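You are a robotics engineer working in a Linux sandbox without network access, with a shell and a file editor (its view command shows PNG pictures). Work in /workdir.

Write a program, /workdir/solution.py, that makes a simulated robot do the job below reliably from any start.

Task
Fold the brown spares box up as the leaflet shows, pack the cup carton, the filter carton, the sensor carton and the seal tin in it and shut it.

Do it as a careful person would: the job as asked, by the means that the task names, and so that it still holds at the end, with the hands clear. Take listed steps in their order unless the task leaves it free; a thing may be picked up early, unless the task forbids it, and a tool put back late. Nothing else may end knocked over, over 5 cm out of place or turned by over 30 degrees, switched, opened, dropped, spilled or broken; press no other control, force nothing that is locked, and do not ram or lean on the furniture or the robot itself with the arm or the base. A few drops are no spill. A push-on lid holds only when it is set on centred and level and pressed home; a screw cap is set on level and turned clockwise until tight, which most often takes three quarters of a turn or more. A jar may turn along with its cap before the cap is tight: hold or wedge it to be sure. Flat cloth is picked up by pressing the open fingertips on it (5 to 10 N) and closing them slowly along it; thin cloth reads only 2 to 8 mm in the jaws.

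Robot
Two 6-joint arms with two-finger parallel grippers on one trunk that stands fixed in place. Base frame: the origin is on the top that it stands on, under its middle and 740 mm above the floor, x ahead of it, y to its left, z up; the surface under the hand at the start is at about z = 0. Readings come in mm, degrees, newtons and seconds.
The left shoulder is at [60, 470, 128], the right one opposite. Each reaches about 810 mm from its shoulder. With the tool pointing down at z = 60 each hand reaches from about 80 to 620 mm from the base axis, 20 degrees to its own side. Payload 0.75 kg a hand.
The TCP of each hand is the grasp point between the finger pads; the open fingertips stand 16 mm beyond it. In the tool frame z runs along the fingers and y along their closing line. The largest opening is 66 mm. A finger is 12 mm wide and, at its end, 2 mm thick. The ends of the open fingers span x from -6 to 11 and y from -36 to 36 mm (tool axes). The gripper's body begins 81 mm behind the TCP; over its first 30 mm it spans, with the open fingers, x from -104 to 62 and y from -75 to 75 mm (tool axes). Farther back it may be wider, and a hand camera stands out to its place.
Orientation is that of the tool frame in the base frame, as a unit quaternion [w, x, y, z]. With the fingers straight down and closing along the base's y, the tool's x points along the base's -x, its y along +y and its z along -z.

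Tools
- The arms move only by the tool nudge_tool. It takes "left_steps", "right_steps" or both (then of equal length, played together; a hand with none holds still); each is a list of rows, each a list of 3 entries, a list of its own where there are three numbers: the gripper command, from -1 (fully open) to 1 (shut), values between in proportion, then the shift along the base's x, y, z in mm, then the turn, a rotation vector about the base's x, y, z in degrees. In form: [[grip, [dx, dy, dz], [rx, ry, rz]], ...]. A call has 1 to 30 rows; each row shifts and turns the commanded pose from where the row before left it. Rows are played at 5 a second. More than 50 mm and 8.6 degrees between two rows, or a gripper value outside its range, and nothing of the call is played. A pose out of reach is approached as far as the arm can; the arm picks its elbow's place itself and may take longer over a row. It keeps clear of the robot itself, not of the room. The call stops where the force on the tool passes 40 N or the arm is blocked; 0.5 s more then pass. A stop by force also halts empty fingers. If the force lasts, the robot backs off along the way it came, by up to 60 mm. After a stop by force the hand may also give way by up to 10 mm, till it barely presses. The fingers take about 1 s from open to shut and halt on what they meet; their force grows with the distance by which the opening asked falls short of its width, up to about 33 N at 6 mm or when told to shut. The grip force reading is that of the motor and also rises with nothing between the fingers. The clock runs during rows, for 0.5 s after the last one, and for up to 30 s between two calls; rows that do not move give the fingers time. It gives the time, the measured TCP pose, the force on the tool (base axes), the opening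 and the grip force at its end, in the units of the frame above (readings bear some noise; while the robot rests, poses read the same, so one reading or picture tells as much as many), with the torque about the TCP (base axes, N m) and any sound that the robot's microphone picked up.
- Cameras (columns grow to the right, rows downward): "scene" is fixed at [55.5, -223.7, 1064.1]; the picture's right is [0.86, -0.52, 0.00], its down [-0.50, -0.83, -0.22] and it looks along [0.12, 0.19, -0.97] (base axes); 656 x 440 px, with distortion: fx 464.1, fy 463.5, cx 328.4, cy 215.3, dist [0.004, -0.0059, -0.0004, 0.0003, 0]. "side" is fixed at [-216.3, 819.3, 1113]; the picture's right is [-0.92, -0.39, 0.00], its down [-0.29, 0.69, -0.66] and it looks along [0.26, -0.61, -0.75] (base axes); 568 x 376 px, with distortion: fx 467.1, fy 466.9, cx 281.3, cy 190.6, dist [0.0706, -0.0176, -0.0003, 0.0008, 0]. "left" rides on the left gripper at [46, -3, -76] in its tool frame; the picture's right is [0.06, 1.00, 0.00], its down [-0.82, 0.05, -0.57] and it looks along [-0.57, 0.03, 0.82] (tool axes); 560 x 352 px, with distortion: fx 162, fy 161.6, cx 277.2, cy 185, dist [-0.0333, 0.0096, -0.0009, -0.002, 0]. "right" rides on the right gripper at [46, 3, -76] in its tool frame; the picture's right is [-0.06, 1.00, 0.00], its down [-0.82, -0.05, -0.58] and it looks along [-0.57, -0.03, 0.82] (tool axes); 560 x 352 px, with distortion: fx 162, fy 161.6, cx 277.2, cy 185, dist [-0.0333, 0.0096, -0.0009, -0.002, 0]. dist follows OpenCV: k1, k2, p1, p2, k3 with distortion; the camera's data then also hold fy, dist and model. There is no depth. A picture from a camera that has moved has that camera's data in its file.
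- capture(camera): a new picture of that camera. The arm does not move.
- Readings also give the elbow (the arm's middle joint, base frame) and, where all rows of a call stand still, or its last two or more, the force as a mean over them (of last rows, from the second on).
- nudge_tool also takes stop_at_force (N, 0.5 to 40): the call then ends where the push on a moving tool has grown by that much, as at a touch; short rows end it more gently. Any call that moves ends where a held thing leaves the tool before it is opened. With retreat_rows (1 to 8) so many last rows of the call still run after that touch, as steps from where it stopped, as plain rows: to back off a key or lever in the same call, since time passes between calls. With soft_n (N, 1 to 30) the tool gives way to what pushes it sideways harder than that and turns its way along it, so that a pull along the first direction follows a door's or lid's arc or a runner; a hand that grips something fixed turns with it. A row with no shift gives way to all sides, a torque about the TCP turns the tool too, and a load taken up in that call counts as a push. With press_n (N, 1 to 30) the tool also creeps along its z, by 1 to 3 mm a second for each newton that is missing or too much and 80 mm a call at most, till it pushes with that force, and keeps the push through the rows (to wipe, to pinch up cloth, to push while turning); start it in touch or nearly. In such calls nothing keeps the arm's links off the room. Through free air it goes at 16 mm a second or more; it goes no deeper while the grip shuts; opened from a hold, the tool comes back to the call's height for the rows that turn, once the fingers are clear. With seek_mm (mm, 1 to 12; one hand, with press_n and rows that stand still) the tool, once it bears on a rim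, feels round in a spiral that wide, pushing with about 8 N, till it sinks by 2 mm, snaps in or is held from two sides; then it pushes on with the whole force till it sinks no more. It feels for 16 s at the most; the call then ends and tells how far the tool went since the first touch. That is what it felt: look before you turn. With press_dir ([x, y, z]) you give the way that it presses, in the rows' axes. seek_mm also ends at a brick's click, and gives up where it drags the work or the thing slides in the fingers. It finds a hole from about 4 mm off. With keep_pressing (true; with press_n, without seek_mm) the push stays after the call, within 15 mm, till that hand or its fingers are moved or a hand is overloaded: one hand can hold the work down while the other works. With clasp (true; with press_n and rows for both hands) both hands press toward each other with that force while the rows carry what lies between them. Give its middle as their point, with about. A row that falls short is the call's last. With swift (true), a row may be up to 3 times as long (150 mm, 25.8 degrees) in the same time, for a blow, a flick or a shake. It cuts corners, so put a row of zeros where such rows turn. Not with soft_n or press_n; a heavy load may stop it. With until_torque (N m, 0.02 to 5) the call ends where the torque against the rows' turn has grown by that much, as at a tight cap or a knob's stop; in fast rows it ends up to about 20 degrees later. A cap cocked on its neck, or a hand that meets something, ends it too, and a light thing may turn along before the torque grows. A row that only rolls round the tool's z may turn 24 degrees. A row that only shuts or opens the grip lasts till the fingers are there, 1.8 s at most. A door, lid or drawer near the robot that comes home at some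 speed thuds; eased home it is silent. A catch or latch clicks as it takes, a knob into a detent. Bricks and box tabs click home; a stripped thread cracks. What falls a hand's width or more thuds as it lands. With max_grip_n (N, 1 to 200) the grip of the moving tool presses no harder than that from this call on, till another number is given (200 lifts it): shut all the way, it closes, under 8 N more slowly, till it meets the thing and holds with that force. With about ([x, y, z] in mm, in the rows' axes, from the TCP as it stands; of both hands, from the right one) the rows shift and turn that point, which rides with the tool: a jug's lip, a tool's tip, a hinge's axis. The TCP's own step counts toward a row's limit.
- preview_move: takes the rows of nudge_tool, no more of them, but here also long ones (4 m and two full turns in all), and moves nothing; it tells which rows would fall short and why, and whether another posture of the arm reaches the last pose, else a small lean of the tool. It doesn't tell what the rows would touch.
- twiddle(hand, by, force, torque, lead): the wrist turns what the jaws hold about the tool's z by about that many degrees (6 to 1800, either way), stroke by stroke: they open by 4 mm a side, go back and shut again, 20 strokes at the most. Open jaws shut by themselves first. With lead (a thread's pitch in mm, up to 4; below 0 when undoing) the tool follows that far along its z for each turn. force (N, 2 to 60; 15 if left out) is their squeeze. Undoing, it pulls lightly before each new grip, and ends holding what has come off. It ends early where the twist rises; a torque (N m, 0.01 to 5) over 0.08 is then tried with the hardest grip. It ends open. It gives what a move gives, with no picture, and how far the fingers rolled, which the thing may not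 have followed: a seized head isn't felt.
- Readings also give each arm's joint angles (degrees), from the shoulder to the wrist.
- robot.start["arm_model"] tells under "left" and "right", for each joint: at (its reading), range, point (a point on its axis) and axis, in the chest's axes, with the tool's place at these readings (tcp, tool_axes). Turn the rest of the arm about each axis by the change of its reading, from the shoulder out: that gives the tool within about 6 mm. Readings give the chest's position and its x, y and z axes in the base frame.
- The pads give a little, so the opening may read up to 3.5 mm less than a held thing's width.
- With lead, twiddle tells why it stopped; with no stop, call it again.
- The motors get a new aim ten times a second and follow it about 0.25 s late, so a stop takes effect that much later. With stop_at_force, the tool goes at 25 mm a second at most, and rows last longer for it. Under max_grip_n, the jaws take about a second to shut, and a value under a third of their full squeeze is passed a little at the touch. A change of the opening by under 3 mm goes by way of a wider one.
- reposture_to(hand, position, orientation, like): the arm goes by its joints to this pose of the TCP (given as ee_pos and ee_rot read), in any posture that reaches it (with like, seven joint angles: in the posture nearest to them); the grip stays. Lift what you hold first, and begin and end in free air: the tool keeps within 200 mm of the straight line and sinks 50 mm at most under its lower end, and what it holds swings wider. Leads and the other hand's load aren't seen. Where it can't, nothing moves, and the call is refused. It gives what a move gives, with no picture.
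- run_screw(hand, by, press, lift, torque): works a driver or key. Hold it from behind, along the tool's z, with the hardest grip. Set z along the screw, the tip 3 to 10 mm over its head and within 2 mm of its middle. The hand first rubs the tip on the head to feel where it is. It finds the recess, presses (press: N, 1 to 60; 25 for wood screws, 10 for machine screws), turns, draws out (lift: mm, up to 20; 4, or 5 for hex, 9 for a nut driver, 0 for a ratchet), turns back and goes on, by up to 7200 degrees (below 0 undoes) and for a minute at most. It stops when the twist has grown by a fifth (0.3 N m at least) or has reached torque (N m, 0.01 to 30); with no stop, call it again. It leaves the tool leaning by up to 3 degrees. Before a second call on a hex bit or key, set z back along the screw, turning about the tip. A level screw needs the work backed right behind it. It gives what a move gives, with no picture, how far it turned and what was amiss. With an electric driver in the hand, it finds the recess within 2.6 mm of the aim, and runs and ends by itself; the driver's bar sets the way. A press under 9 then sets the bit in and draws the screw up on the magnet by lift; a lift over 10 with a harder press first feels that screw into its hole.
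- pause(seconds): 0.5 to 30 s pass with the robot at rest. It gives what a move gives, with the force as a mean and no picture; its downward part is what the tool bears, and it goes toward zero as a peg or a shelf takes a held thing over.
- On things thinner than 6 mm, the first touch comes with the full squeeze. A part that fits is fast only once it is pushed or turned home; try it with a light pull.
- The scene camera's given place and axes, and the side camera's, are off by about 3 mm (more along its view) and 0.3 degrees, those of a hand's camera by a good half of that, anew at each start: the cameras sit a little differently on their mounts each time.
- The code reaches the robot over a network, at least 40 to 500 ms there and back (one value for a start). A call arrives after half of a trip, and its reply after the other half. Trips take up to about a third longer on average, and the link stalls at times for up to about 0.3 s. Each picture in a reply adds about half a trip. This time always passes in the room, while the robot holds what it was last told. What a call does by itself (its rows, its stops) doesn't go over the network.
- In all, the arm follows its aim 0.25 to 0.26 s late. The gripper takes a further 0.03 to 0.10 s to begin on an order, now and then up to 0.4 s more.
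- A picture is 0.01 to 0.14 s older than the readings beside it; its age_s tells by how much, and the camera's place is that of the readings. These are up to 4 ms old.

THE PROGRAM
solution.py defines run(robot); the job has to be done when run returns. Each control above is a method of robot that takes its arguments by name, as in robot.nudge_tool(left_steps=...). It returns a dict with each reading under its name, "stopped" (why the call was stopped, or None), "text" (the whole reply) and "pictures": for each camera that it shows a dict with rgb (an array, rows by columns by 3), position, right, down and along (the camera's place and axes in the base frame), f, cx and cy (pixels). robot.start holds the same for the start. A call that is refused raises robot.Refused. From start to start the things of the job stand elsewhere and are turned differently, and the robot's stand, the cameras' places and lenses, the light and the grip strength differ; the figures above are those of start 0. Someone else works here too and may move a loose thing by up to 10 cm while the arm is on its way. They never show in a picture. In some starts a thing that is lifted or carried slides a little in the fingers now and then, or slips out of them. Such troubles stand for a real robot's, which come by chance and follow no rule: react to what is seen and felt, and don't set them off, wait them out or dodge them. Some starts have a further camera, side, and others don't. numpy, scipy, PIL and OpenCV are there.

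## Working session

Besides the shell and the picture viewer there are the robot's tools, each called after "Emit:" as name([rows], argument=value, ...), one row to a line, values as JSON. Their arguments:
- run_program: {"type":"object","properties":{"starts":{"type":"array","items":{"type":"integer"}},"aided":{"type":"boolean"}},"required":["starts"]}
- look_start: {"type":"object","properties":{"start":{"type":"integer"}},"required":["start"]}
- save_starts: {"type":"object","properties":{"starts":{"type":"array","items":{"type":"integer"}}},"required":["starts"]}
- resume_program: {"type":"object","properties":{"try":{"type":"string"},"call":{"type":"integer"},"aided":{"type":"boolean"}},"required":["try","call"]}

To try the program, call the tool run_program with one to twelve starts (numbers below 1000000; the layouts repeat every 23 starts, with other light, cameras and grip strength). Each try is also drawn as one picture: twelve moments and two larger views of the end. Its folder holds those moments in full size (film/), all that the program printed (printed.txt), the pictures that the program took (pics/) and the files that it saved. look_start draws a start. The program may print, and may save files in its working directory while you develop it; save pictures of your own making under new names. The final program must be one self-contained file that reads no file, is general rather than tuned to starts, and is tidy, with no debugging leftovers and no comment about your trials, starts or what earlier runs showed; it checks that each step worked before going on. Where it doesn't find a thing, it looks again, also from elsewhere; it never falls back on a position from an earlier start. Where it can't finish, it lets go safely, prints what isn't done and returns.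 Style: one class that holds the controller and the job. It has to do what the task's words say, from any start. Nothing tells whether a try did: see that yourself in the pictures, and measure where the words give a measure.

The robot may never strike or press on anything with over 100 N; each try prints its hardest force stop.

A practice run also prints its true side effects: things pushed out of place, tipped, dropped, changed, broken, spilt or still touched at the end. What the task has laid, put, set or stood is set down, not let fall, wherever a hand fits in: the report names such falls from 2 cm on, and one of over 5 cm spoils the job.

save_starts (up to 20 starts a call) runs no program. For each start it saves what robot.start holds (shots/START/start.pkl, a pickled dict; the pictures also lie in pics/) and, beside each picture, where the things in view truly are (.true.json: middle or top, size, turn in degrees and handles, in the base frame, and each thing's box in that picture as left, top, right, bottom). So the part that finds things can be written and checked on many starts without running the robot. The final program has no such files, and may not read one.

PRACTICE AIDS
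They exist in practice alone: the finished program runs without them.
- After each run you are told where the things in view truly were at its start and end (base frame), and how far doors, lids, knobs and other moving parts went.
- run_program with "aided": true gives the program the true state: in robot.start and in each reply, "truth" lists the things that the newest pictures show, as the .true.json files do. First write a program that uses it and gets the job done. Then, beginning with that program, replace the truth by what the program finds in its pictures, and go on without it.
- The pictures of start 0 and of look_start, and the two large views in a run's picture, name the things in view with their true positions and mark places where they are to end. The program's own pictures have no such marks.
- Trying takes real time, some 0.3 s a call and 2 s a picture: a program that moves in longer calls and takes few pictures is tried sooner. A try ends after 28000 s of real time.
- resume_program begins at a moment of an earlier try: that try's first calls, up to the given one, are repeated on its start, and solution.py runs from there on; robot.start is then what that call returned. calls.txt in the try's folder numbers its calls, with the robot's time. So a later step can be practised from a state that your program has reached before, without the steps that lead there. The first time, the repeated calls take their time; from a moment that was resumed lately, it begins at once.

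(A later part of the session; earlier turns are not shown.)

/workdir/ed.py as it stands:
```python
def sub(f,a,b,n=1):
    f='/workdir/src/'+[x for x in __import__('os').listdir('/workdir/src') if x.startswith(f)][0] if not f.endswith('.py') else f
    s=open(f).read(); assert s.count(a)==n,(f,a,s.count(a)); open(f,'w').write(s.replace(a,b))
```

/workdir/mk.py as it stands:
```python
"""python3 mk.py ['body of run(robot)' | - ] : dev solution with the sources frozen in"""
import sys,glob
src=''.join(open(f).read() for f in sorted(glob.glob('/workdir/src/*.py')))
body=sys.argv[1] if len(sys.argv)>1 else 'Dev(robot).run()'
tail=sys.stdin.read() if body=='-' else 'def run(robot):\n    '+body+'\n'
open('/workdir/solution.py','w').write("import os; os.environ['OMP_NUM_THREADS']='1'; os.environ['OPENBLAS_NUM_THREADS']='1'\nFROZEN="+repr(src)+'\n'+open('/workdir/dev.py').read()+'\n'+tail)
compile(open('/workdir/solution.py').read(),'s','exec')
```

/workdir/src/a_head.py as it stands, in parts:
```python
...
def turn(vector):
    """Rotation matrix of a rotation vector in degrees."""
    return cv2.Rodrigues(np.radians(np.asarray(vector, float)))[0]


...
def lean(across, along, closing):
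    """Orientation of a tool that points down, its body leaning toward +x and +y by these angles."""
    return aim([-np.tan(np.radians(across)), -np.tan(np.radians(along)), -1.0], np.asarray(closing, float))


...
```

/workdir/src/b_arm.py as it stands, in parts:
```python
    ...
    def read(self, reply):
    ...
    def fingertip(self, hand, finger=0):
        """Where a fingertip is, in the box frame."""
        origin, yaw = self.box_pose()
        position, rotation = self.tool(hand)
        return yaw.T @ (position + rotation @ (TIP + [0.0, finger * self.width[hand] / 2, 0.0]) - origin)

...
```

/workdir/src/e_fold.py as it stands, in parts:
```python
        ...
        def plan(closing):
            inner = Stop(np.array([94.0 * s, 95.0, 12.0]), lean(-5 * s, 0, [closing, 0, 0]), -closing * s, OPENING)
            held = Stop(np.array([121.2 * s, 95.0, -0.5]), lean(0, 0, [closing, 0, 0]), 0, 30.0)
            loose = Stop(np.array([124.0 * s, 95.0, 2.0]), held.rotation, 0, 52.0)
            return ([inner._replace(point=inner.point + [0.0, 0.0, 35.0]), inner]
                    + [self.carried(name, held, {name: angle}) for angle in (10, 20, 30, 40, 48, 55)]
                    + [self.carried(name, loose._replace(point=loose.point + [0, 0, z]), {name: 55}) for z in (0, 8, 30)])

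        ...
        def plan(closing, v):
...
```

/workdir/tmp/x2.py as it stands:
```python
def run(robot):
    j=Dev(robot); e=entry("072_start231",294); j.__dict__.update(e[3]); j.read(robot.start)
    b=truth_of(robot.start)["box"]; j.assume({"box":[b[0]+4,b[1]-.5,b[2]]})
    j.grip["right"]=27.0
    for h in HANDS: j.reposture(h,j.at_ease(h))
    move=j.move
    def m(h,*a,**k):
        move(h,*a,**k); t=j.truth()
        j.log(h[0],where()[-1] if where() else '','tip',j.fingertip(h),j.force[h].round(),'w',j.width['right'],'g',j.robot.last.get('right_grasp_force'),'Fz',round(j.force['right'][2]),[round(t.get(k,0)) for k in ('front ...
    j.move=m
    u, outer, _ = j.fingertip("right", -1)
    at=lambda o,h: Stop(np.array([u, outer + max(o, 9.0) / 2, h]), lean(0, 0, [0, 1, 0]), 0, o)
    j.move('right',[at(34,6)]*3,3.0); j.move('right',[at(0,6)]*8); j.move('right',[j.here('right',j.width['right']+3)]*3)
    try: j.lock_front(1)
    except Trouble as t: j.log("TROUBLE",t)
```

```bash
cd /workdir && cat runs/081*/out.txt | cut -c1-220
```

```text
[3] r  tip [ 46.7 -57.2   5.5] [ -7. -23.   0.] w 34.4 g 2.0 Fz 0 [87, 67, 82] box [193.0, 95.0, 9.0, 0, 2.0] 0
[4] r  tip [ 47.3 -70.8   6.2] [ 7. 22. -3.] w 8.5 g 17.7 Fz -3 [90, 71, 110] box [194.0, 93.0, 9.0, 0, 2.0] 0
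[5] r  tip [ 46.2 -70.9   6.5] [10. 23. -2.] w 11.0 g 3.2 Fz -2 [90, 69, 109] box [193.0, 92.0, 9.0, 0, 2.0] 0
[6] r ('lock_front', 10) tip [ 43.6 -72.2   5. ] [-0. -4.  9.] w 11.8 g 1.3 Fz 9 [90, 70, 108] box [191.0, 91.0, 8.0, 0, 2.0] 0
[7] r ('lock_front', 11) tip [ 43.9 -70.9   7.9] [ 7. 18. -4.] w 8.7 g 15.1 Fz -4 [90, 70, 110] box [191.0, 92.0, 9.0, 1, 3.0] 0
[8] r ('lock_front', 24) tip [ 43.6 -69.8   6. ] [ -7. -20.  -1.] w 8.7 g 16.0 Fz -1 [90, 70, 110] box [190.0, 94.0, 9.0, 0, 2.0] 0
[9] r ('lock_front', 25) tip [ 43.4 -69.9   4.9] [ 5. 14. 21.] w 8.8 g 15.2 Fz 21 [90, 71, 109] box [190.0, 93.0, 9.0, 0, 2.0] 0
[10] r ('lock_front', 22) tip [ 44.7 -67.   24.9] [-1. -2. -9.] w 15.7 g 1.8 Fz -9 [89, 67, 105] box [191.0, 93.0, 9.0, 3, 15.0] 0
[11] r ('lock_front', 24) tip [ 45.3 -70.4  23.9] [ 8. 24. -1.] w 8.5 g 12.1 Fz -1 [90, 69, 111] box [193.0, 93.0, 9.0, 3, 14.0] 0
[12] r ('lock_front', 25) tip [ 43.2 -74.5   7.4] [-0.  0.  5.] w 8.8 g 13.4 Fz 5 [90, 69, 111] box [191.0, 90.0, 8.0, 0, 2.0] 0
[12] choose left 17.0 (-70, -30, 30, 90) None
[16]   look l [6.3 3.7 0.3] moved 6 cpu 0.2 dbox [ 4.7 -0.6  0.4] rim 75/69 inner 105/111 s- 84/88 fe- 81/90
[17] l ('press_rim', 8) tip [-69.9 -71.1  62.1] [-0. -3.  6.] w 8.8 g 12.4 Fz 7 [90, 69, 111] box [191.0, 90.0, 8.0, 0, 2.0] 0
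[18] l ('press_rim', 9) tip [-71.3 -70.7  55.6] [ 0. -5. 24.] w 8.8 g 12.9 Fz 7 [90, 69, 111] box [191.0, 90.0, 8.0, 0, 2.0] 0
[19] r ('lock_front', 22) tip [ 44.5 -66.5  17.1] [-1. -3. -7.] w 14.9 g 0.5 Fz -7 [90, 69, 110] box [191.0, 90.0, 8.0, 0, 2.0] 0
[20] r ('lock_front', 24) tip [ 44.1 -68.2  17.6] [ 5. 20. -1.] w 8.4 g 16.7 Fz -1 [90, 70, 110] box [191.0, 90.0, 9.0, 0, 2.0] 0
[21] r ('lock_front', 25) tip [ 44.2 -68.5  15. ] [-0.  4. 15.] w 8.8 g 11.6 Fz 15 [90, 76, 104] box [191.0, 90.0, 8.0, 0, 2.0] 0
[21] choose left 17.0 (-70, -30, 30, 90) None
[22] l ('let_go', 5) tip [-71.2 -70.5  64.3] [-0.  2. -9.] w 8.8 g 11.0 Fz 14 [90, 77, 103] box [191.0, 90.0, 8.0, 0, 2.0] 0
[23] l ('let_go', 6) tip [-94.1 -45.  105.9] [ 0. -8. -5.] w 8.8 g 11.2 Fz 14 [90, 77, 103] box [191.0, 90.0, 8.0, 0, 2.0] 0
[27]   look l [ 0.7 -1.5 -1.1] moved 0 cpu 0.1 dbox [ 4.7 -0.2  0.6] s- 84/89 fe- 81/90
[28] l ('press_rim', 8) tip [-67.7 -69.2  61.9] [-0. -4.  5.] w 8.7 g 11.0 Fz 15 [90, 77, 103] box [191.0, 90.0, 8.0, 0, 2.0] 0
[29] l ('press_rim', 9) tip [-69.2 -71.3  54.2] [ 2. -9. 25.] w 8.7 g 11.2 Fz 13 [90, 79, 102] box [191.0, 90.0, 8.0, 0, 2.0] 0
[30] r ('lock_front', 22) tip [ 44.3 -66.7  24.8] [-2. -2. -8.] w 15.7 g 0.6 Fz -8 [90, 79, 100] box [191.0, 90.0, 8.0, 0, 2.0] 0
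[31] r ('lock_front', 24) tip [ 44.7 -69.1  26. ] [ 5. 18. -0.] w 8.6 g 16.8 Fz 0 [90, 79, 101] box [191.0, 90.0, 8.0, 0, 2.0] 2
[32] r ('lock_front', 25) tip [ 44.6 -69.3  25.8] [ -7. -13.  14.] w 8.6 g 16.7 Fz 14 [90, 79, 101] box [191.0, 90.0, 8.0, 0, 2.0] 2
[33] l ('let_go', 5) tip [-68.1 -70.2  63.5] [ 0.  3. -8.] w 8.6 g 16.8 Fz 16 [90, 79, 101] box [191.0, 90.0, 8.0, 0, 2.0] 2
[34] l ('let_go', 6) tip [-93.6 -45.9 105.6] [-1. -9. -3.] w 8.6 g 16.5 Fz 16 [90, 79, 101] box [191.0, 90.0, 8.0, 0, 2.0] 2
[36] r ('lock_front', 33) tip [ 46.  -70.3  64. ] [ 0.  2. -5.] w 3.4 g 0.2 Fz -5 [90, 78, 101] box [191.0, 90.0, 8.0, 0, 2.0] 2
[37] r ('lock_front', 34) tip [ 46.5 -71.4  62.7] [-1. -2. -8.] w 3.4 g 0.1 Fz -8 [90, 78, 100] box [191.0, 90.0, 8.0, 0, 2.0] 2
```

```bash
cd /workdir && cat > tmp/e.py <<'EOF'
from ed import sub
sub('e_','''        def plan(u, across, along, roll):
            stop = Stop(np.array([u, self.fingertip("right")[1], 52.0]), lean(across, along, turn([0, 0, roll])[:, 0]), 0, 0.0)
            return [stop._replace(point=stop.point + [0.0, 0.0, z]) for z in (40.0, 10.0, 0.0)] + [stop._replace(push=(0.0, 0.0, -22.0))]
''','''        def plan(closing, across, along):
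            stop = Stop(np.array([-66.0, self.fingertip("right")[1] + 1.5, 53.0]), lean(across, along, [closing, 0, 0]), 0, 0.0)
            return [stop._replace(point=stop.point + [0.0, 0.0, z]) for z in (40.0, 10.0, 0.0)] + [stop._replace(push=(0.0, 0.0, -24.0))]
''')
sub('e_','''[(-70, -15, 15, 0), (-70, -15, 15, 225), (-50, -15, 15, 225), (-70, -30, 30, 90), (-50, -30, 30, 0)])''','''list(product((1, -1), (-15, -28), (15, 28))))''')
sub('e_','''((first, 11), (24.0, 11), (16.0, 11), (24.0, 17))''','''((first, 11), (24.0, 11), (16.0, 11), (24.0, 15), (24.0, 19))''')
EOF
python3 -c "import sys; sys.path.insert(0,'.'); exec(open('tmp/e.py').read())" && python3 mk.py - < tmp/x2.py
```

```text
(no output)
```

Emit:
resume_program(try="071_start231", call=293, aided=true)

```text
start 231: the program ran to its end; ended at 602 s after 27 calls; force stops 0; side effects: none; picture: runs/082_start231/film.png
truly, at the start (base frame, mm): brown spares box middle [163.0, 87.0, 2.0], turned 0.0 degrees; cup carton middle [127.0, -287.0, 15.0], turned -174.0 degrees; brown spares box inside top [163.0, 88.0, 3.0], turned 0.0 degrees; filter carton middle [40.0, -291.0, 14.0], turned 177.0 degrees; sensor carton middle [124.0, -202.0, 14.0], turned 179.0 degrees; seal tin middle [37.0, -204.0, 14.0], turned -178.0 degrees; brown spares box right lid wing middle [273.0, 276.0, 2.0], turned to 0.0 degrees (shut 90.0, open 0.0); brown spares box lid flap middle [163.0, 359.0, 2.0], turned to 0.0 degrees (shut 90.0, open 0.0); brown spares box lid middle [163.0, 273.0, 2.0], turned to 0.0 degrees (shut 90.0, open 0.0); brown spares box right back ear middle [283.0, 182.0, 2.0], turned to 0.0 degrees (shut 90.0, open 0.0); spares tray middle [82.0, -245.0, 6.0],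 turned -178.0 degrees; leaflet middle [471.0, 80.0, 133.0], turned -73.0 degrees; brown spares box back wall middle [163.0, 182.0, 2.0], turned to -0.0 degrees (shut 90.0, open 0.0); brown spares box left lid wing middle [53.0, 276.0, 2.0], turned to 0.0 degrees (shut 90.0, open 0.0); brown spares box right side middle [284.0, 87.0, 2.0], turned to 0.0 degrees (shut 90.0, open 0.0)
truly, at the end (base frame, mm): brown spares box middle [193.0, 86.0, 2.0], turned 9.0 degrees; cup carton middle [127.0, -287.0, 15.0], turned -174.0 degrees; brown spares box inside top [193.0, 88.0, 3.0], turned 9.0 degrees; filter carton middle [40.0, -291.0, 14.0], turned 177.0 degrees; sensor carton middle [124.0, -202.0, 14.0], turned 179.0 degrees; seal tin middle [37.0, -204.0, 14.0], turned -178.0 degrees; brown spares box wall top middle [204.0, 18.0, 50.0], turned to 83.7 degrees (shut 90.0, open 0.0); brown spares box inner wall middle [203.0, 22.0, 27.0], turned to 95.4 degrees (shut 90.0, open 0.0); brown spares box front wall middle [204.0, 15.0, 26.0], turned to 89.4 degrees (shut 90.0, open 0.0); brown spares box right side middle [289.0, 101.0, 26.0], turned to 89.0 degrees (shut 90.0, open 0.0); brown spares box left front ear middle [137.0, 8.0, 26.0], turned to 89.6 degrees (shut 90.0, open 0.0); brown spares box right back ear middle [252.0, 169.0, 26.0], turned to 80.2 degrees (shut 90.0, open 0.0); brown spares box left side middle [98.0, 71.0, 26.0], turned to 89.0 degrees (shut 90.0, open 0.0); brown spares box back wall middle [179.0, 181.0, 2.0], turned to -0.0 degrees (shut 90.0, open 0.0); brown spares box left back ear middle [113.0, 147.0, 26.0], turned to 80.6 degrees (shut 90.0, open 0.0); leaflet middle [471.0, 80.0, 133.0], turned -73.0 degrees
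truly, parts that move: brown spares box right lid wing turns from 90 (shut) to 0 (open) degrees: 0 at the start, 0 to 0 on the way, 0 at the end; brown spares box lid flap turns from 90 (shut) to 0 (open) degrees: 0 at the start, 0 to 0 on the way, 0 at the end; brown spares box lid turns from 90 (shut) to 0 (open) degrees: 0 at the start, 0 to 0.9 on the way, 0 at the end; brown spares box right back ear turns from 90 (shut) to 0 (open) degrees: 0 at the start, 0 to 80.4 on the way, 80.2 at the end; brown spares box back wall turns from 90 (shut) to 0 (open) degrees: -0 at the start, -0.1 to 0.8 on the way, -0 at the end; brown spares box left lid wing turns from 90 (shut) to 0 (open) degrees: 0 at the start, 0 to 0 on the way, 0 at the end; brown spares box right side turns from 90 (shut) to 0 (open) degrees: 0 at the start, 0 to 89 on the way, 89 at the end; brown spares box front wall turns from 90 (shut) to 0 (open) degrees: 88.4 at the start, 87.3 to 90.6 on the way, 89.4 at the end
```

```bash
cd /workdir && cat runs/082*/out.txt | cut -c1-220
```

```text
[3] r  tip [ 47.  -57.1   5.6] [ -8. -23.  -0.] w 34.5 g 2.2 Fz 0 [87, 67, 82] box [193.0, 95.0, 9.0, 0, 2.0] 0
[4] r  tip [ 47.8 -70.7   6.5] [ 6. 20. -3.] w 8.4 g 19.0 Fz -3 [90, 71, 110] box [194.0, 93.0, 9.0, 0, 3.0] 0
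[5] r  tip [ 47.8 -70.7   7. ] [ 9. 22. -2.] w 10.8 g 3.2 Fz -2 [90, 69, 109] box [194.0, 93.0, 9.0, 0, 2.0] 0
[6] STOP stopped in row 2 (right hand): the held thing left the tool; the commanded pose is now the measured one [('lock_front', 10), ('move', 4)]
[7] r ('lock_front', 10) tip [ 46.7 -72.3   5.1] [ -4. -13.  10.] w 11.5 g 1.0 Fz 10 [90, 69, 109] box [194.0, 92.0, 9.0, 0, 2.0] 0
[8] r ('lock_front', 11) tip [ 47.4 -72.4   5.9] [1. 6. 0.] w 8.4 g 23.4 Fz 0 [90, 69, 111] box [194.0, 92.0, 9.0, 0, 2.0] 0
[9] r ('lock_front', 24) tip [ 47.6 -72.7   5.4] [ 8. 23.  0.] w 8.9 g 12.0 Fz 0 [90, 69, 111] box [194.0, 91.0, 9.0, 0, 2.0] 0
[10] r ('lock_front', 25) tip [ 47.6 -72.8   4.9] [ 4. 14. 21.] w 8.7 g 12.3 Fz 21 [90, 69, 111] box [194.0, 91.0, 9.0, 0, 2.0] 0
[11] r ('lock_front', 22) tip [ 46.4 -68.5  22.7] [ 4.  8. -4.] w 15.1 g 2.6 Fz -4 [90, 64, 108] box [193.0, 92.0, 9.0, 3, 13.0] 0
[12] r ('lock_front', 24) tip [ 48.4 -73.6  20.1] [ 8. 20. -1.] w 8.8 g 13.9 Fz -1 [90, 67, 113] box [195.0, 90.0, 9.0, 3, 11.0] 0
[13] r ('lock_front', 25) tip [ 45.9 -77.1   7. ] [ 4. 10. 12.] w 8.8 g 14.4 Fz 12 [90, 68, 112] box [193.0, 87.0, 9.0, 0, 2.0] 0
[13] choose left 18.0 (1, -15, 28) None
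[19]   look l [0.1 7.7 1.9] moved 8 cpu 0.1 dbox [ 4.4 -0.3 -0.4] rim 75/68 inner 105/112 be+ 77/80 s- 85/88 fe- 81/90
[20] l ('press_rim', 8) tip [-65.5 -68.4  63.9] [-1. -4.  6.] w 9.0 g 14.3 Fz 5 [90, 68, 112] box [193.0, 87.0, 9.0, 0, 2.0] 0
[21] l ('press_rim', 9) tip [-64.6 -66.5  55.1] [  1. -11.  23.] w 9.0 g 14.3 Fz 5 [90, 75, 105] box [193.0, 86.0, 9.0, 0, 2.0] 0
[22] r ('lock_front', 22) tip [ 46.1 -69.7  14.6] [ 0.  1. -8.] w 14.7 g 0.0 Fz -8 [91, 83, 96] box [193.0, 87.0, 9.0, 0, 2.0] 2
[23] l ('let_go', 5) tip [-61.8 -63.1  62.4] [ 0.  0. -9.] w 14.7 g 0.0 Fz -6 [89, 84, 95] box [193.0, 86.0, 9.0, 0, 2.0] 2
[24] l ('let_go', 6) tip [-74.4 -37.8 108. ] [  1. -10.  -3.] w 14.7 g 0.1 Fz -6 [89, 84, 95] box [193.0, 86.0, 9.0, 0, 2.0] 2
[26] r ('lock_front', 33) tip [ 48.1 -73.5  62.4] [-2. -3. -7.] w 3.5 g 0.2 Fz -7 [89, 84, 95] box [193.0, 86.0, 9.0, 0, 2.0] 2
[27] r ('lock_front', 34) tip [ 49.2 -72.3  63.5] [-2. -5. -7.] w 3.5 g 0.1 Fz -7 [89, 84, 95] box [193.0, 86.0, 9.0, 0, 2.0] 2
```

```bash
cd /workdir; grep -l "DROP\|left the tool" runs/0[5-7]*/out.txt 2>/dev/null | wc -l; grep -h "Trying\|Stopped" runs/06[5-9]*/printed.txt runs/07[0-2]*/printed.txt | sort | uniq -c | sort -rn | head -30
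```

```text
87
      4 Trying again to calibrate a hand: the left hand's pictures do not suit the blank.
      3 Trying again to pack the sensor carton: a pose was out of reach.
      3 Trying again to fold and lock the front wall: the tabs of the inner wall did not click.
      1 Trying again to fold and lock the front wall: the right hand does not hold the folded front wall.
      1 Stopped, because the tabs of the inner wall did not click. Not done: fold and lock the front wall; raise the back wall; square the back wall; fold a wing in; fold a wing in; fold the flap; pack the cup carton; pack the filter carton; pack the sensor carton; pack the seal tin; shut the lid.
```

```bash
cd /workdir && mkdir -p tmp/src_083 && cp src/*.py tmp/src_083/ && python3 mk.py
```

```text
(no output)
```

Emit:
run_program(starts=[232,233,234,235,236,238,239,240,241,242,243,253], aided=true)

```text
start 232: the program ran to its end; ended at 1112 s after 559 calls; force stops 0; side effects: none; picture: runs/083_start232/film.png
truly, at the start (base frame, mm): brown spares box middle [179.0, -135.0, 2.0], turned -145.0 degrees; cup carton middle [260.0, 365.0, 15.0], turned -74.0 degrees; brown spares box inside top [180.0, -136.0, 3.0], turned -145.0 degrees; filter carton middle [280.0, 280.0, 14.0], turned -83.0 degrees; sensor carton middle [177.0, 347.0, 14.0], turned -81.0 degrees; seal tin middle [194.0, 261.0, 14.0], turned -78.0 degrees; brown spares box lid flap middle [337.0, -357.0, 2.0], turned to 0.0 degrees (shut 90.0, open 0.0); brown spares box lid middle [287.0, -286.0, 2.0], turned to -0.0 degrees (shut 90.0, open 0.0); spares tray middle [227.0, 314.0, 6.0], turned -78.0 degrees; brown spares box right lid wing middle [199.0, -353.0, 2.0], turned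 to 0.0 degrees (shut 90.0, open 0.0); brown spares box left lid wing middle [379.0, -225.0, 2.0], turned to 0.0 degrees (shut 90.0, open 0.0); brown spares box back wall middle [235.0, -213.0, 2.0], turned to -0.0 degrees (shut 90.0, open 0.0); brown spares box right back ear middle [136.0, -282.0, 2.0], turned to 0.0 degrees (shut 90.0, open 0.0); brown spares box left back ear middle [333.0, -142.0, 2.0], turned to 0.0 degrees (shut 90.0, open 0.0)
truly, at the end (base frame, mm): brown spares box middle [192.0, -4.0, 2.0], turned -179.0 degrees; brown spares box inside top [192.0, -5.0, 3.0], turned -179.0 degrees; spares tray middle [227.0, 314.0, 6.0], turned -78.0 degrees; brown spares box wall top middle [190.0, 65.0, 50.0], turned to 81.8 degrees (shut 90.0, open 0.0); brown spares box back wall middle [194.0, -76.0, 26.0], turned to 87.5 degrees (shut 90.0, open 0.0); brown spares box front wall middle [190.0, 68.0, 26.0], turned to 89.5 degrees (shut 90.0, open 0.0); brown spares box inner wall middle [190.0, 61.0, 27.0], turned to 97.3 degrees (shut 90.0, open 0.0); brown spares box lid flap middle [191.0, 57.0, 26.0], turned to 85.6 degrees (shut 90.0, open 0.0); brown spares box left lid wing middle [282.0, -6.0, 30.0], turned to 96.1 degrees (shut 90.0, open 0.0)
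truly, parts that move: brown spares box lid flap turns from 90 (shut) to 0 (open) degrees: 0 at the start, -18.7 to 121.8 on the way, 85.6 at the end; brown spares box lid turns from 90 (shut) to 0 (open) degrees: -0 at the start, -0.2 to 94.1 on the way, 94.1 at the end; brown spares box right lid wing turns from 90 (shut) to 0 (open) degrees: 0 at the start, -0.1 to 164.5 on the way, 97.9 at the end; brown spares box left lid wing turns from 90 (shut) to 0 (open) degrees: 0 at the start, -0.6 to 163.6 on the way, 96.1 at the end; brown spares box back wall turns from 90 (shut) to 0 (open) degrees: -0 at the start, -1.2 to 90.5 on the way, 87.5 at the end; brown spares box right back ear turns from 90 (shut) to 0 (open) degrees: 0 at the start, -22.8 to 137.2 on the way, 89.5 at the end; brown spares box left back ear turns from 90 (shut) to 0 (open) degrees: 0 at the start, -13.7 to 138.1 on the way, 89.5 at the end; brown spares box left side turns from 90 (shut) to 0 (open) degrees: 0 at the start, -0.1 to 141.1 on the way, 89.6 at the end

start 233: the program ran to its end; ended at 1181 s after 595 calls; force stops 0; side effects: none; picture: runs/083_start233/film.png
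truly, at the start (base frame, mm): brown spares box middle [184.0, 133.0, 2.0], turned 27.0 degrees; cup carton middle [120.0, -290.0, 15.0], turned 148.0 degrees; brown spares box inside top [183.0, 135.0, 3.0], turned 27.0 degrees; filter carton middle [49.0, -239.0, 14.0], turned 139.0 degrees; sensor carton middle [170.0, -221.0, 14.0], turned 141.0 degrees; seal tin middle [101.0, -169.0, 14.0], turned 144.0 degrees; brown spares box right lid wing middle [197.0, 352.0, 2.0], turned to 0.0 degrees (shut 90.0, open 0.0); brown spares box right back ear middle [248.0, 273.0, 2.0], turned to 0.0 degrees (shut 90.0, open 0.0); brown spares box right side middle [292.0, 188.0, 2.0], turned to 0.0 degrees (shut 90.0, open 0.0); leaflet middle [486.0, 111.0, 133.0], turned -78.0 degrees; brown spares box lid middle [100.0, 300.0, 2.0], turned to 0.0 degrees (shut 90.0, open 0.0); brown spares box lid flap middle [61.0, 376.0, 2.0], turned to 0.0 degrees (shut 90.0, open 0.0); spares tray middle [111.0, -230.0, 6.0], turned 144.0 degrees; brown spares box back wall middle [141.0, 219.0, 2.0], turned to -0.0 degrees (shut 90.0, open 0.0); brown spares box right front ear middle [336.0, 101.0, 2.0], turned to -0.0 degrees (shut 90.0, open 0.0)
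truly, at the end (base frame, mm): brown spares box middle [190.0, -12.0, 2.0], turned 2.0 degrees; brown spares box inside top [190.0, -10.0, 3.0], turned 2.0 degrees; leaflet middle [486.0, 111.0, 133.0], turned -78.0 degrees; brown spares box wall top middle [192.0, -80.0, 50.0], turned to 80.8 degrees (shut 90.0, open 0.0); spares tray middle [108.0, -235.0, 6.0], turned 145.0 degrees; brown spares box right back ear middle [257.0, 59.0, 25.0], turned to 89.4 degrees (shut 90.0, open 0.0); brown spares box front wall middle [192.0, -84.0, 26.0], turned to 89.5 degrees (shut 90.0, open 0.0); brown spares box inner wall middle [192.0, -77.0, 27.0], turned to 98.3 degrees (shut 90.0, open 0.0); brown spares box lid flap middle [192.0, -72.0, 26.0], turned to 85.6 degrees (shut 90.0, open 0.0); brown spares box right side middle [286.0, -9.0, 26.0], turned to 90.1 degrees (shut 90.0, open 0.0); brown spares box back wall middle [187.0, 61.0, 26.0], turned to 87.5 degrees (shut 90.0, open 0.0)
truly, parts that move: brown spares box right lid wing turns from 90 (shut) to 0 (open) degrees: 0 at the start, -0.1 to 166.2 on the way, 97.1 at the end; brown spares box right back ear turns from 90 (shut) to 0 (open) degrees: 0 at the start, -16.9 to 138.4 on the way, 89.4 at the end; brown spares box right side turns from 90 (shut) to 0 (open) degrees: 0 at the start, -0.1 to 142.1 on the way, 90.1 at the end; brown spares box lid turns from 90 (shut) to 0 (open) degrees: 0 at the start, -0.2 to 94.1 on the way, 94.1 at the end; brown spares box lid flap turns from 90 (shut) to 0 (open) degrees: 0 at the start, -22.2 to 119.5 on the way, 85.6 at the end; brown spares box back wall turns from 90 (shut) to 0 (open) degrees: -0 at the start, -1.5 to 90.5 on the way, 87.5 at the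 end; brown spares box right front ear turns from 90 (shut) to 0 (open) degrees: -0 at the start, -16.9 to 136.2 on the way, 89.6 at the end; brown spares box left back ear turns from 90 (shut) to 0 (open) degrees: 0 at the start, -24.6 to 138.8 on the way, 89.4 at the end
Trying again to fold a wing in: the left hand has no room for its work.

start 234: the program ran to its end; ended at 1190 s after 553 calls; force stops 0; side effects: none; picture: runs/083_start234/film.png
truly, at the start (base frame, mm): brown spares box middle [179.0, 67.0, 2.0], turned 37.0 degrees; cup carton middle [271.0, -327.0, 15.0], turned -83.0 degrees; brown spares box inside top [178.0, 69.0, 3.0], turned 37.0 degrees; filter carton middle [277.0, -414.0, 14.0], turned -92.0 degrees; sensor carton middle [186.0, -332.0, 14.0], turned -90.0 degrees; seal tin middle [190.0, -419.0, 14.0], turned -87.0 degrees; brown spares box wall top middle [253.0, -31.0, 2.0], turned to -0.0 degrees (shut 90.0, open 0.0); brown spares box front wall middle [237.0, -9.0, 2.0], turned to -0.0 degrees (shut 90.0, open 0.0); leaflet middle [468.0, 33.0, 133.0], turned -91.0 degrees; brown spares box inner wall middle [269.0, -53.0, 2.0], turned to -0.0 degrees (shut 90.0, open 0.0); brown spares box right front ear middle [334.0, 62.0, 2.0], turned to -0.0 degrees (shut 90.0, open 0.0); brown spares box right side middle [276.0, 140.0, 2.0], turned to 0.0 degrees (shut 90.0, open 0.0); brown spares box left front ear middle [141.0, -83.0, 2.0], turned to -0.0 degrees (shut 90.0, open 0.0); brown spares box left side middle [83.0, -5.0, 2.0], turned to 0.0 degrees (shut 90.0, open 0.0); brown spares box back wall middle [122.0, 144.0, 2.0], turned to -0.0 degrees (shut 90.0, open 0.0); spares tray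 middle [231.0, -373.0, 6.0], turned -87.0 degrees
truly, at the end (base frame, mm): brown spares box middle [194.0, -17.0, 2.0], turned 4.0 degrees; brown spares box inside top [194.0, -16.0, 3.0], turned 4.0 degrees; spares tray middle [230.0, -373.0, 6.0], turned -87.0 degrees; leaflet middle [468.0, 33.0, 133.0], turned -91.0 degrees; brown spares box wall top middle [198.0, -86.0, 50.0], turned to 84.5 degrees (shut 90.0, open 0.0); brown spares box right back ear middle [259.0, 55.0, 26.0], turned to 89.4 degrees (shut 90.0, open 0.0); brown spares box front wall middle [198.0, -89.0, 26.0], turned to 89.4 degrees (shut 90.0, open 0.0); brown spares box inner wall middle [198.0, -82.0, 27.0], turned to 94.6 degrees (shut 90.0, open 0.0); brown spares box lid flap middle [198.0, -78.0, 27.0], turned to 85.9 degrees (shut 90.0, open 0.0); brown spares box back wall middle [189.0, 55.0, 26.0], turned to 87.5 degrees (shut 90.0, open 0.0); brown spares box right side middle [290.0, -12.0, 26.0], turned to 89.7 degrees (shut 90.0, open 0.0); brown spares box right lid wing middle [283.0, -7.0, 30.0], turned to 98.4 degrees (shut 90.0, open 0.0)
truly, parts that move: brown spares box wall top turns from 90 (shut) to 0 (open) degrees: -0 at the start, -0.1 to 98.5 on the way, 84.5 at the end; brown spares box front wall turns from 90 (shut) to 0 (open) degrees: -0 at the start, -0 to 90.7 on the way, 89.4 at the end; brown spares box inner wall turns from 90 (shut) to 0 (open) degrees: -0 at the start, -0 to 108.4 on the way, 94.6 at the end; brown spares box right front ear turns from 90 (shut) to 0 (open) degrees: -0 at the start, -19.5 to 137 on the way, 89.6 at the end; brown spares box right side turns from 90 (shut) to 0 (open) degrees: 0 at the start, -0.1 to 143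 on the way, 89.7 at the end; brown spares box left front ear turns from 90 (shut) to 0 (open) degrees: -0 at the start, -25.7 to 137.4 on the way, 89.6 at the end; brown spares box left side turns from 90 (shut) to 0 (open) degrees: 0 at the start, -0.1 to 145.3 on the way, 89.7 at the end; brown spares box back wall turns from 90 (shut) to 0 (open) degrees: -0 at the start, -1.5 to 90.5 on the way, 87.5 at the end

start 235: the program ran to its end; ended at 1058 s after 529 calls; force stops 0; side effects: none; picture: runs/083_start235/film.png
truly, at the start (base frame, mm): brown spares box middle [174.0, -128.0, 2.0], turned 160.0 degrees; cup carton middle [253.0, 334.0, 15.0], turned -86.0 degrees; brown spares box inside top [173.0, -130.0, 3.0], turned 160.0 degrees; filter carton middle [254.0, 247.0, 14.0], turned -95.0 degrees; sensor carton middle [168.0, 334.0, 14.0], turned -93.0 degrees; seal tin middle [167.0, 247.0, 14.0], turned -90.0 degrees; brown spares box left lid wing middle [213.0, -343.0, 2.0], turned to 0.0 degrees (shut 90.0, open 0.0); brown spares box left back ear middle [255.0, -259.0, 2.0], turned to 0.0 degrees (shut 90.0, open 0.0); spares tray middle [210.0, 291.0, 6.0], turned -90.0 degrees; brown spares box left side middle [287.0, -169.0, 2.0], turned to 0.0 degrees (shut 90.0, open 0.0); brown spares box lid flap middle [81.0, -384.0, 2.0], turned to 0.0 degrees (shut 90.0, open 0.0); brown spares box lid middle [110.0, -303.0, 2.0], turned to 0.0 degrees (shut 90.0, open 0.0); brown spares box back wall middle [141.0, -218.0, 2.0], turned to -0.0 degrees (shut 90.0, open 0.0); brown spares box left front ear middle [320.0, -77.0, 2.0], turned to -0.0 degrees (shut 90.0, open 0.0)
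truly, at the end (base frame, mm): brown spares box middle [194.0, 11.0, 2.0], turned 176.0 degrees; brown spares box inside top [194.0, 10.0, 3.0], turned 176.0 degrees; spares tray middle [211.0, 291.0, 6.0], turned -90.0 degrees; brown spares box wall top middle [199.0, 80.0, 50.0], turned to 83.2 degrees (shut 90.0, open 0.0); brown spares box front wall middle [199.0, 83.0, 26.0], turned to 89.4 degrees (shut 90.0, open 0.0); brown spares box inner wall middle [198.0, 76.0, 27.0], turned to 95.9 degrees (shut 90.0, open 0.0); brown spares box lid flap middle [198.0, 71.0, 28.0], turned to 86.2 degrees (shut 90.0, open 0.0); brown spares box back wall middle [189.0, -61.0, 26.0], turned to 87.4 degrees (shut 90.0, open 0.0)
truly, parts that move: brown spares box left lid wing turns from 90 (shut) to 0 (open) degrees: 0 at the start, -0.1 to 167.3 on the way, 97.9 at the end; brown spares box left back ear turns from 90 (shut) to 0 (open) degrees: 0 at the start, -18.1 to 138.4 on the way, 89.4 at the end; brown spares box left side turns from 90 (shut) to 0 (open) degrees: 0 at the start, 0 to 142.6 on the way, 89.7 at the end; brown spares box lid flap turns from 90 (shut) to 0 (open) degrees: 0 at the start, -26.9 to 124.4 on the way, 86.2 at the end; brown spares box lid turns from 90 (shut) to 0 (open) degrees: 0 at the start, -0.2 to 93.7 on the way, 93.5 at the end; brown spares box back wall turns from 90 (shut) to 0 (open) degrees: -0 at the start, -1.9 to 90.5 on the way, 87.4 at the end; brown spares box left front ear turns from 90 (shut) to 0 (open) degrees: -0 at the start, -18.1 to 137.5 on the way, 89.6 at the end; brown spares box right back ear turns from 90 (shut) to 0 (open) degrees: 0 at the start, -17.6 to 138.6 on the way, 89.4 at the end

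start 236: the program ran to its end; ended at 1094 s after 575 calls; force stops 0; side effects: none; picture: runs/083_start236/film.png
truly, at the start (base frame, mm): brown spares box middle [151.0, 105.0, 2.0], turned 0.0 degrees; cup carton middle [161.0, -297.0, 15.0], turned -155.0 degrees; brown spares box inside top [151.0, 107.0, 3.0], turned 0.0 degrees; filter carton middle [80.0, -329.0, 14.0], turned -164.0 degrees; sensor carton middle [130.0, -218.0, 14.0], turned -162.0 degrees; seal tin middle [48.0, -248.0, 14.0], turned -159.0 degrees; brown spares box right lid wing middle [261.0, 294.0, 2.0], turned to 0.0 degrees (shut 90.0, open 0.0); brown spares box lid flap middle [151.0, 377.0, 2.0], turned to 0.0 degrees (shut 90.0, open 0.0); leaflet middle [473.0, 155.0, 133.0], turned -84.0 degrees; brown spares box right back ear middle [272.0, 200.0, 2.0], turned to 0.0 degrees (shut 90.0, open 0.0); spares tray middle [105.0, -272.0, 6.0], turned -159.0 degrees; brown spares box lid middle [151.0, 291.0, 2.0], turned to 0.0 degrees (shut 90.0, open 0.0); brown spares box back wall middle [151.0, 201.0, 2.0], turned to -0.0 degrees (shut 90.0, open 0.0)
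truly, at the end (base frame, mm): brown spares box middle [192.0, 0.0, 2.0], turned 6.0 degrees; brown spares box inside top [192.0, 2.0, 3.0], turned 6.0 degrees; leaflet middle [473.0, 155.0, 133.0], turned -84.0 degrees; brown spares box right back ear middle [254.0, 75.0, 26.0], turned to 89.4 degrees (shut 90.0, open 0.0); spares tray middle [103.0, -274.0, 6.0], turned -159.0 degrees; brown spares box wall top middle [198.0, -68.0, 50.0], turned to 82.2 degrees (shut 90.0, open 0.0); brown spares box front wall middle [199.0, -72.0, 26.0], turned to 89.5 degrees (shut 90.0, open 0.0); brown spares box inner wall middle [198.0, -65.0, 27.0], turned to 96.8 degrees (shut 90.0, open 0.0); brown spares box lid flap middle [198.0, -60.0, 25.0], turned to 85.3 degrees (shut 90.0, open 0.0); brown spares box back wall middle [185.0, 72.0, 26.0], turned to 87.5 degrees (shut 90.0, open 0.0); brown spares box right lid wing middle [282.0, 13.0, 29.0], turned to 93.3 degrees (shut 90.0, open 0.0); brown spares box right side middle [288.0, 9.0, 26.0], turned to 89.7 degrees (shut 90.0, open 0.0)
truly, parts that move: brown spares box right lid wing turns from 90 (shut) to 0 (open) degrees: 0 at the start, 0 to 162.3 on the way, 93.3 at the end; brown spares box lid flap turns from 90 (shut) to 0 (open) degrees: 0 at the start, -12.5 to 129.1 on the way, 85.3 at the end; brown spares box right back ear turns from 90 (shut) to 0 (open) degrees: 0 at the start, -12.6 to 138.6 on the way, 89.4 at the end; brown spares box lid turns from 90 (shut) to 0 (open) degrees: 0 at the start, -0.2 to 94.9 on the way, 94.4 at the end; brown spares box back wall turns from 90 (shut) to 0 (open) degrees: -0 at the start, -1.1 to 90.5 on the way, 87.5 at the end; brown spares box right side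 turns from 90 (shut) to 0 (open) degrees: 0 at the start, -0.1 to 140.5 on the way, 89.7 at the end; brown spares box left back ear turns from 90 (shut) to 0 (open) degrees: 0 at the start, -17.5 to 137.8 on the way, 89.5 at the end; brown spares box left lid wing turns from 90 (shut) to 0 (open) degrees: 0 at the start, -0.5 to 165.7 on the way, 98.1 at the end

start 238: the program ran to its end; ended at 1118 s after 558 calls; force stops 0; side effects: none; picture: runs/083_start238/film.png
truly, at the start (base frame, mm): brown spares box middle [224.0, 93.0, 2.0], turned -9.0 degrees; cup carton middle [165.0, -276.0, 15.0], turned 93.0 degrees; brown spares box inside top [225.0, 95.0, 3.0], turned -9.0 degrees; filter carton middle [165.0, -189.0, 14.0], turned 84.0 degrees; sensor carton middle [250.0, -276.0, 14.0], turned 86.0 degrees; seal tin middle [252.0, -189.0, 14.0], turned 89.0 degrees; brown spares box right front ear middle [328.0, -22.0, 2.0], turned to -0.0 degrees (shut 90.0, open 0.0); brown spares box front wall middle [209.0, -1.0, 2.0], turned to -0.0 degrees (shut 90.0, open 0.0); brown spares box wall top middle [205.0, -28.0, 2.0], turned to -0.0 degrees (shut 90.0, open 0.0); brown spares box right side middle [343.0, 74.0, 2.0], turned to 0.0 degrees (shut 90.0, open 0.0); brown spares box inner wall middle [201.0, -55.0, 2.0], turned to 0.0 degrees (shut 90.0, open 0.0); leaflet middle [488.0, 87.0, 133.0], turned -91.0 degrees; brown spares box right back ear middle [358.0, 168.0, 2.0], turned to 0.0 degrees (shut 90.0, open 0.0); brown spares box back wall middle [239.0, 188.0, 2.0], turned to -0.0 degrees (shut 90.0, open 0.0); brown spares box left front ear middle [90.0, 16.0, 2.0], turned to -0.0 degrees (shut 90.0,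 open 0.0); brown spares box left side middle [105.0, 112.0, 2.0], turned to 0.0 degrees (shut 90.0, open 0.0)
truly, at the end (base frame, mm): brown spares box middle [189.0, -5.0, 2.0], turned 4.0 degrees; brown spares box inside top [189.0, -3.0, 3.0], turned 4.0 degrees; leaflet middle [488.0, 87.0, 133.0], turned -91.0 degrees; spares tray middle [208.0, -233.0, 6.0], turned 89.0 degrees; brown spares box right back ear middle [254.0, 68.0, 25.0], turned to 89.4 degrees (shut 90.0, open 0.0); brown spares box wall top middle [194.0, -73.0, 50.0], turned to 86.8 degrees (shut 90.0, open 0.0); brown spares box front wall middle [194.0, -77.0, 26.0], turned to 89.4 degrees (shut 90.0, open 0.0); brown spares box inner wall middle [194.0, -70.0, 26.0], turned to 92.3 degrees (shut 90.0, open 0.0); brown spares box lid flap middle [193.0, -65.0, 25.0], turned to 85.1 degrees (shut 90.0, open 0.0); brown spares box back wall middle [185.0, 68.0, 26.0], turned to 87.5 degrees (shut 90.0, open 0.0)
truly, parts that move: brown spares box right front ear turns from 90 (shut) to 0 (open) degrees: -0 at the start, -11.8 to 138 on the way, 89.6 at the end; brown spares box front wall turns from 90 (shut) to 0 (open) degrees: -0 at the start, -0.5 to 90.8 on the way, 89.4 at the end; brown spares box wall top turns from 90 (shut) to 0 (open) degrees: -0 at the start, -0.2 to 98.4 on the way, 86.8 at the end; brown spares box right side turns from 90 (shut) to 0 (open) degrees: 0 at the start, -0.1 to 140.2 on the way, 90 at the end; brown spares box inner wall turns from 90 (shut) to 0 (open) degrees: 0 at the start, 0 to 108.7 on the way, 92.3 at the end; brown spares box right back ear turns from 90 (shut) to 0 (open) degrees: 0 at the start, -11.8 to 138.3 on the way, 89.4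 at the end; brown spares box back wall turns from 90 (shut) to 0 (open) degrees: -0 at the start, -1.2 to 90.6 on the way, 87.5 at the end; brown spares box left front ear turns from 90 (shut) to 0 (open) degrees: -0 at the start, -21.1 to 139.2 on the way, 89.6 at the end

start 239: the program ran to its end; ended at 1157 s after 577 calls; force stops 0; side effects: none; picture: runs/083_start239/film.png
truly, at the start (base frame, mm): brown spares box middle [186.0, 85.0, 2.0], turned 11.0 degrees; cup carton middle [195.0, -299.0, 15.0], turned 110.0 degrees; brown spares box inside top [186.0, 87.0, 3.0], turned 11.0 degrees; filter carton middle [170.0, -216.0, 14.0], turned 101.0 degrees; sensor carton middle [276.0, -276.0, 14.0], turned 103.0 degrees; seal tin middle [253.0, -192.0, 14.0], turned 106.0 degrees; brown spares box right front ear middle [323.0, 13.0, 2.0], turned to -0.0 degrees (shut 90.0, open 0.0); brown spares box wall top middle [210.0, -36.0, 2.0], turned to -0.0 degrees (shut 90.0, open 0.0); brown spares box front wall middle [205.0, -9.0, 2.0], turned to -0.0 degrees (shut 90.0, open 0.0); brown spares box inner wall middle [215.0, -62.0, 2.0], turned to 0.0 degrees (shut 90.0, open 0.0); brown spares box right side middle [305.0, 108.0, 2.0], turned to 0.0 degrees (shut 90.0, open 0.0); leaflet middle [470.0, 125.0, 133.0], turned -74.0 degrees; brown spares box left front ear middle [87.0, -34.0, 2.0], turned to -0.0 degrees (shut 90.0, open 0.0); brown spares box right back ear middle [286.0, 202.0, 2.0], turned to 0.0 degrees (shut 90.0, open 0.0); brown spares box back wall middle [168.0, 179.0, 2.0], turned to -0.0 degrees (shut 90.0, open 0.0); brown spares box left side middle [68.0, 62.0, 2.0], turned to 0.0 degrees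 (shut 90.0, open 0.0)
truly, at the end (base frame, mm): brown spares box inside top [186.0, -5.0, 3.0], turned 4.0 degrees; leaflet middle [473.0, 125.0, 133.0], turned -75.0 degrees; spares tray middle [224.0, -246.0, 6.0], turned 106.0 degrees; brown spares box wall top middle [190.0, -75.0, 50.0], turned to 81.4 degrees (shut 90.0, open 0.0); brown spares box front wall middle [191.0, -79.0, 26.0], turned to 89.5 degrees (shut 90.0, open 0.0); brown spares box inner wall middle [190.0, -71.0, 27.0], turned to 97.7 degrees (shut 90.0, open 0.0); brown spares box lid flap middle [190.0, -67.0, 26.0], turned to 85.5 degrees (shut 90.0, open 0.0); brown spares box back wall middle [181.0, 66.0, 26.0], turned to 87.5 degrees (shut 90.0, open 0.0)
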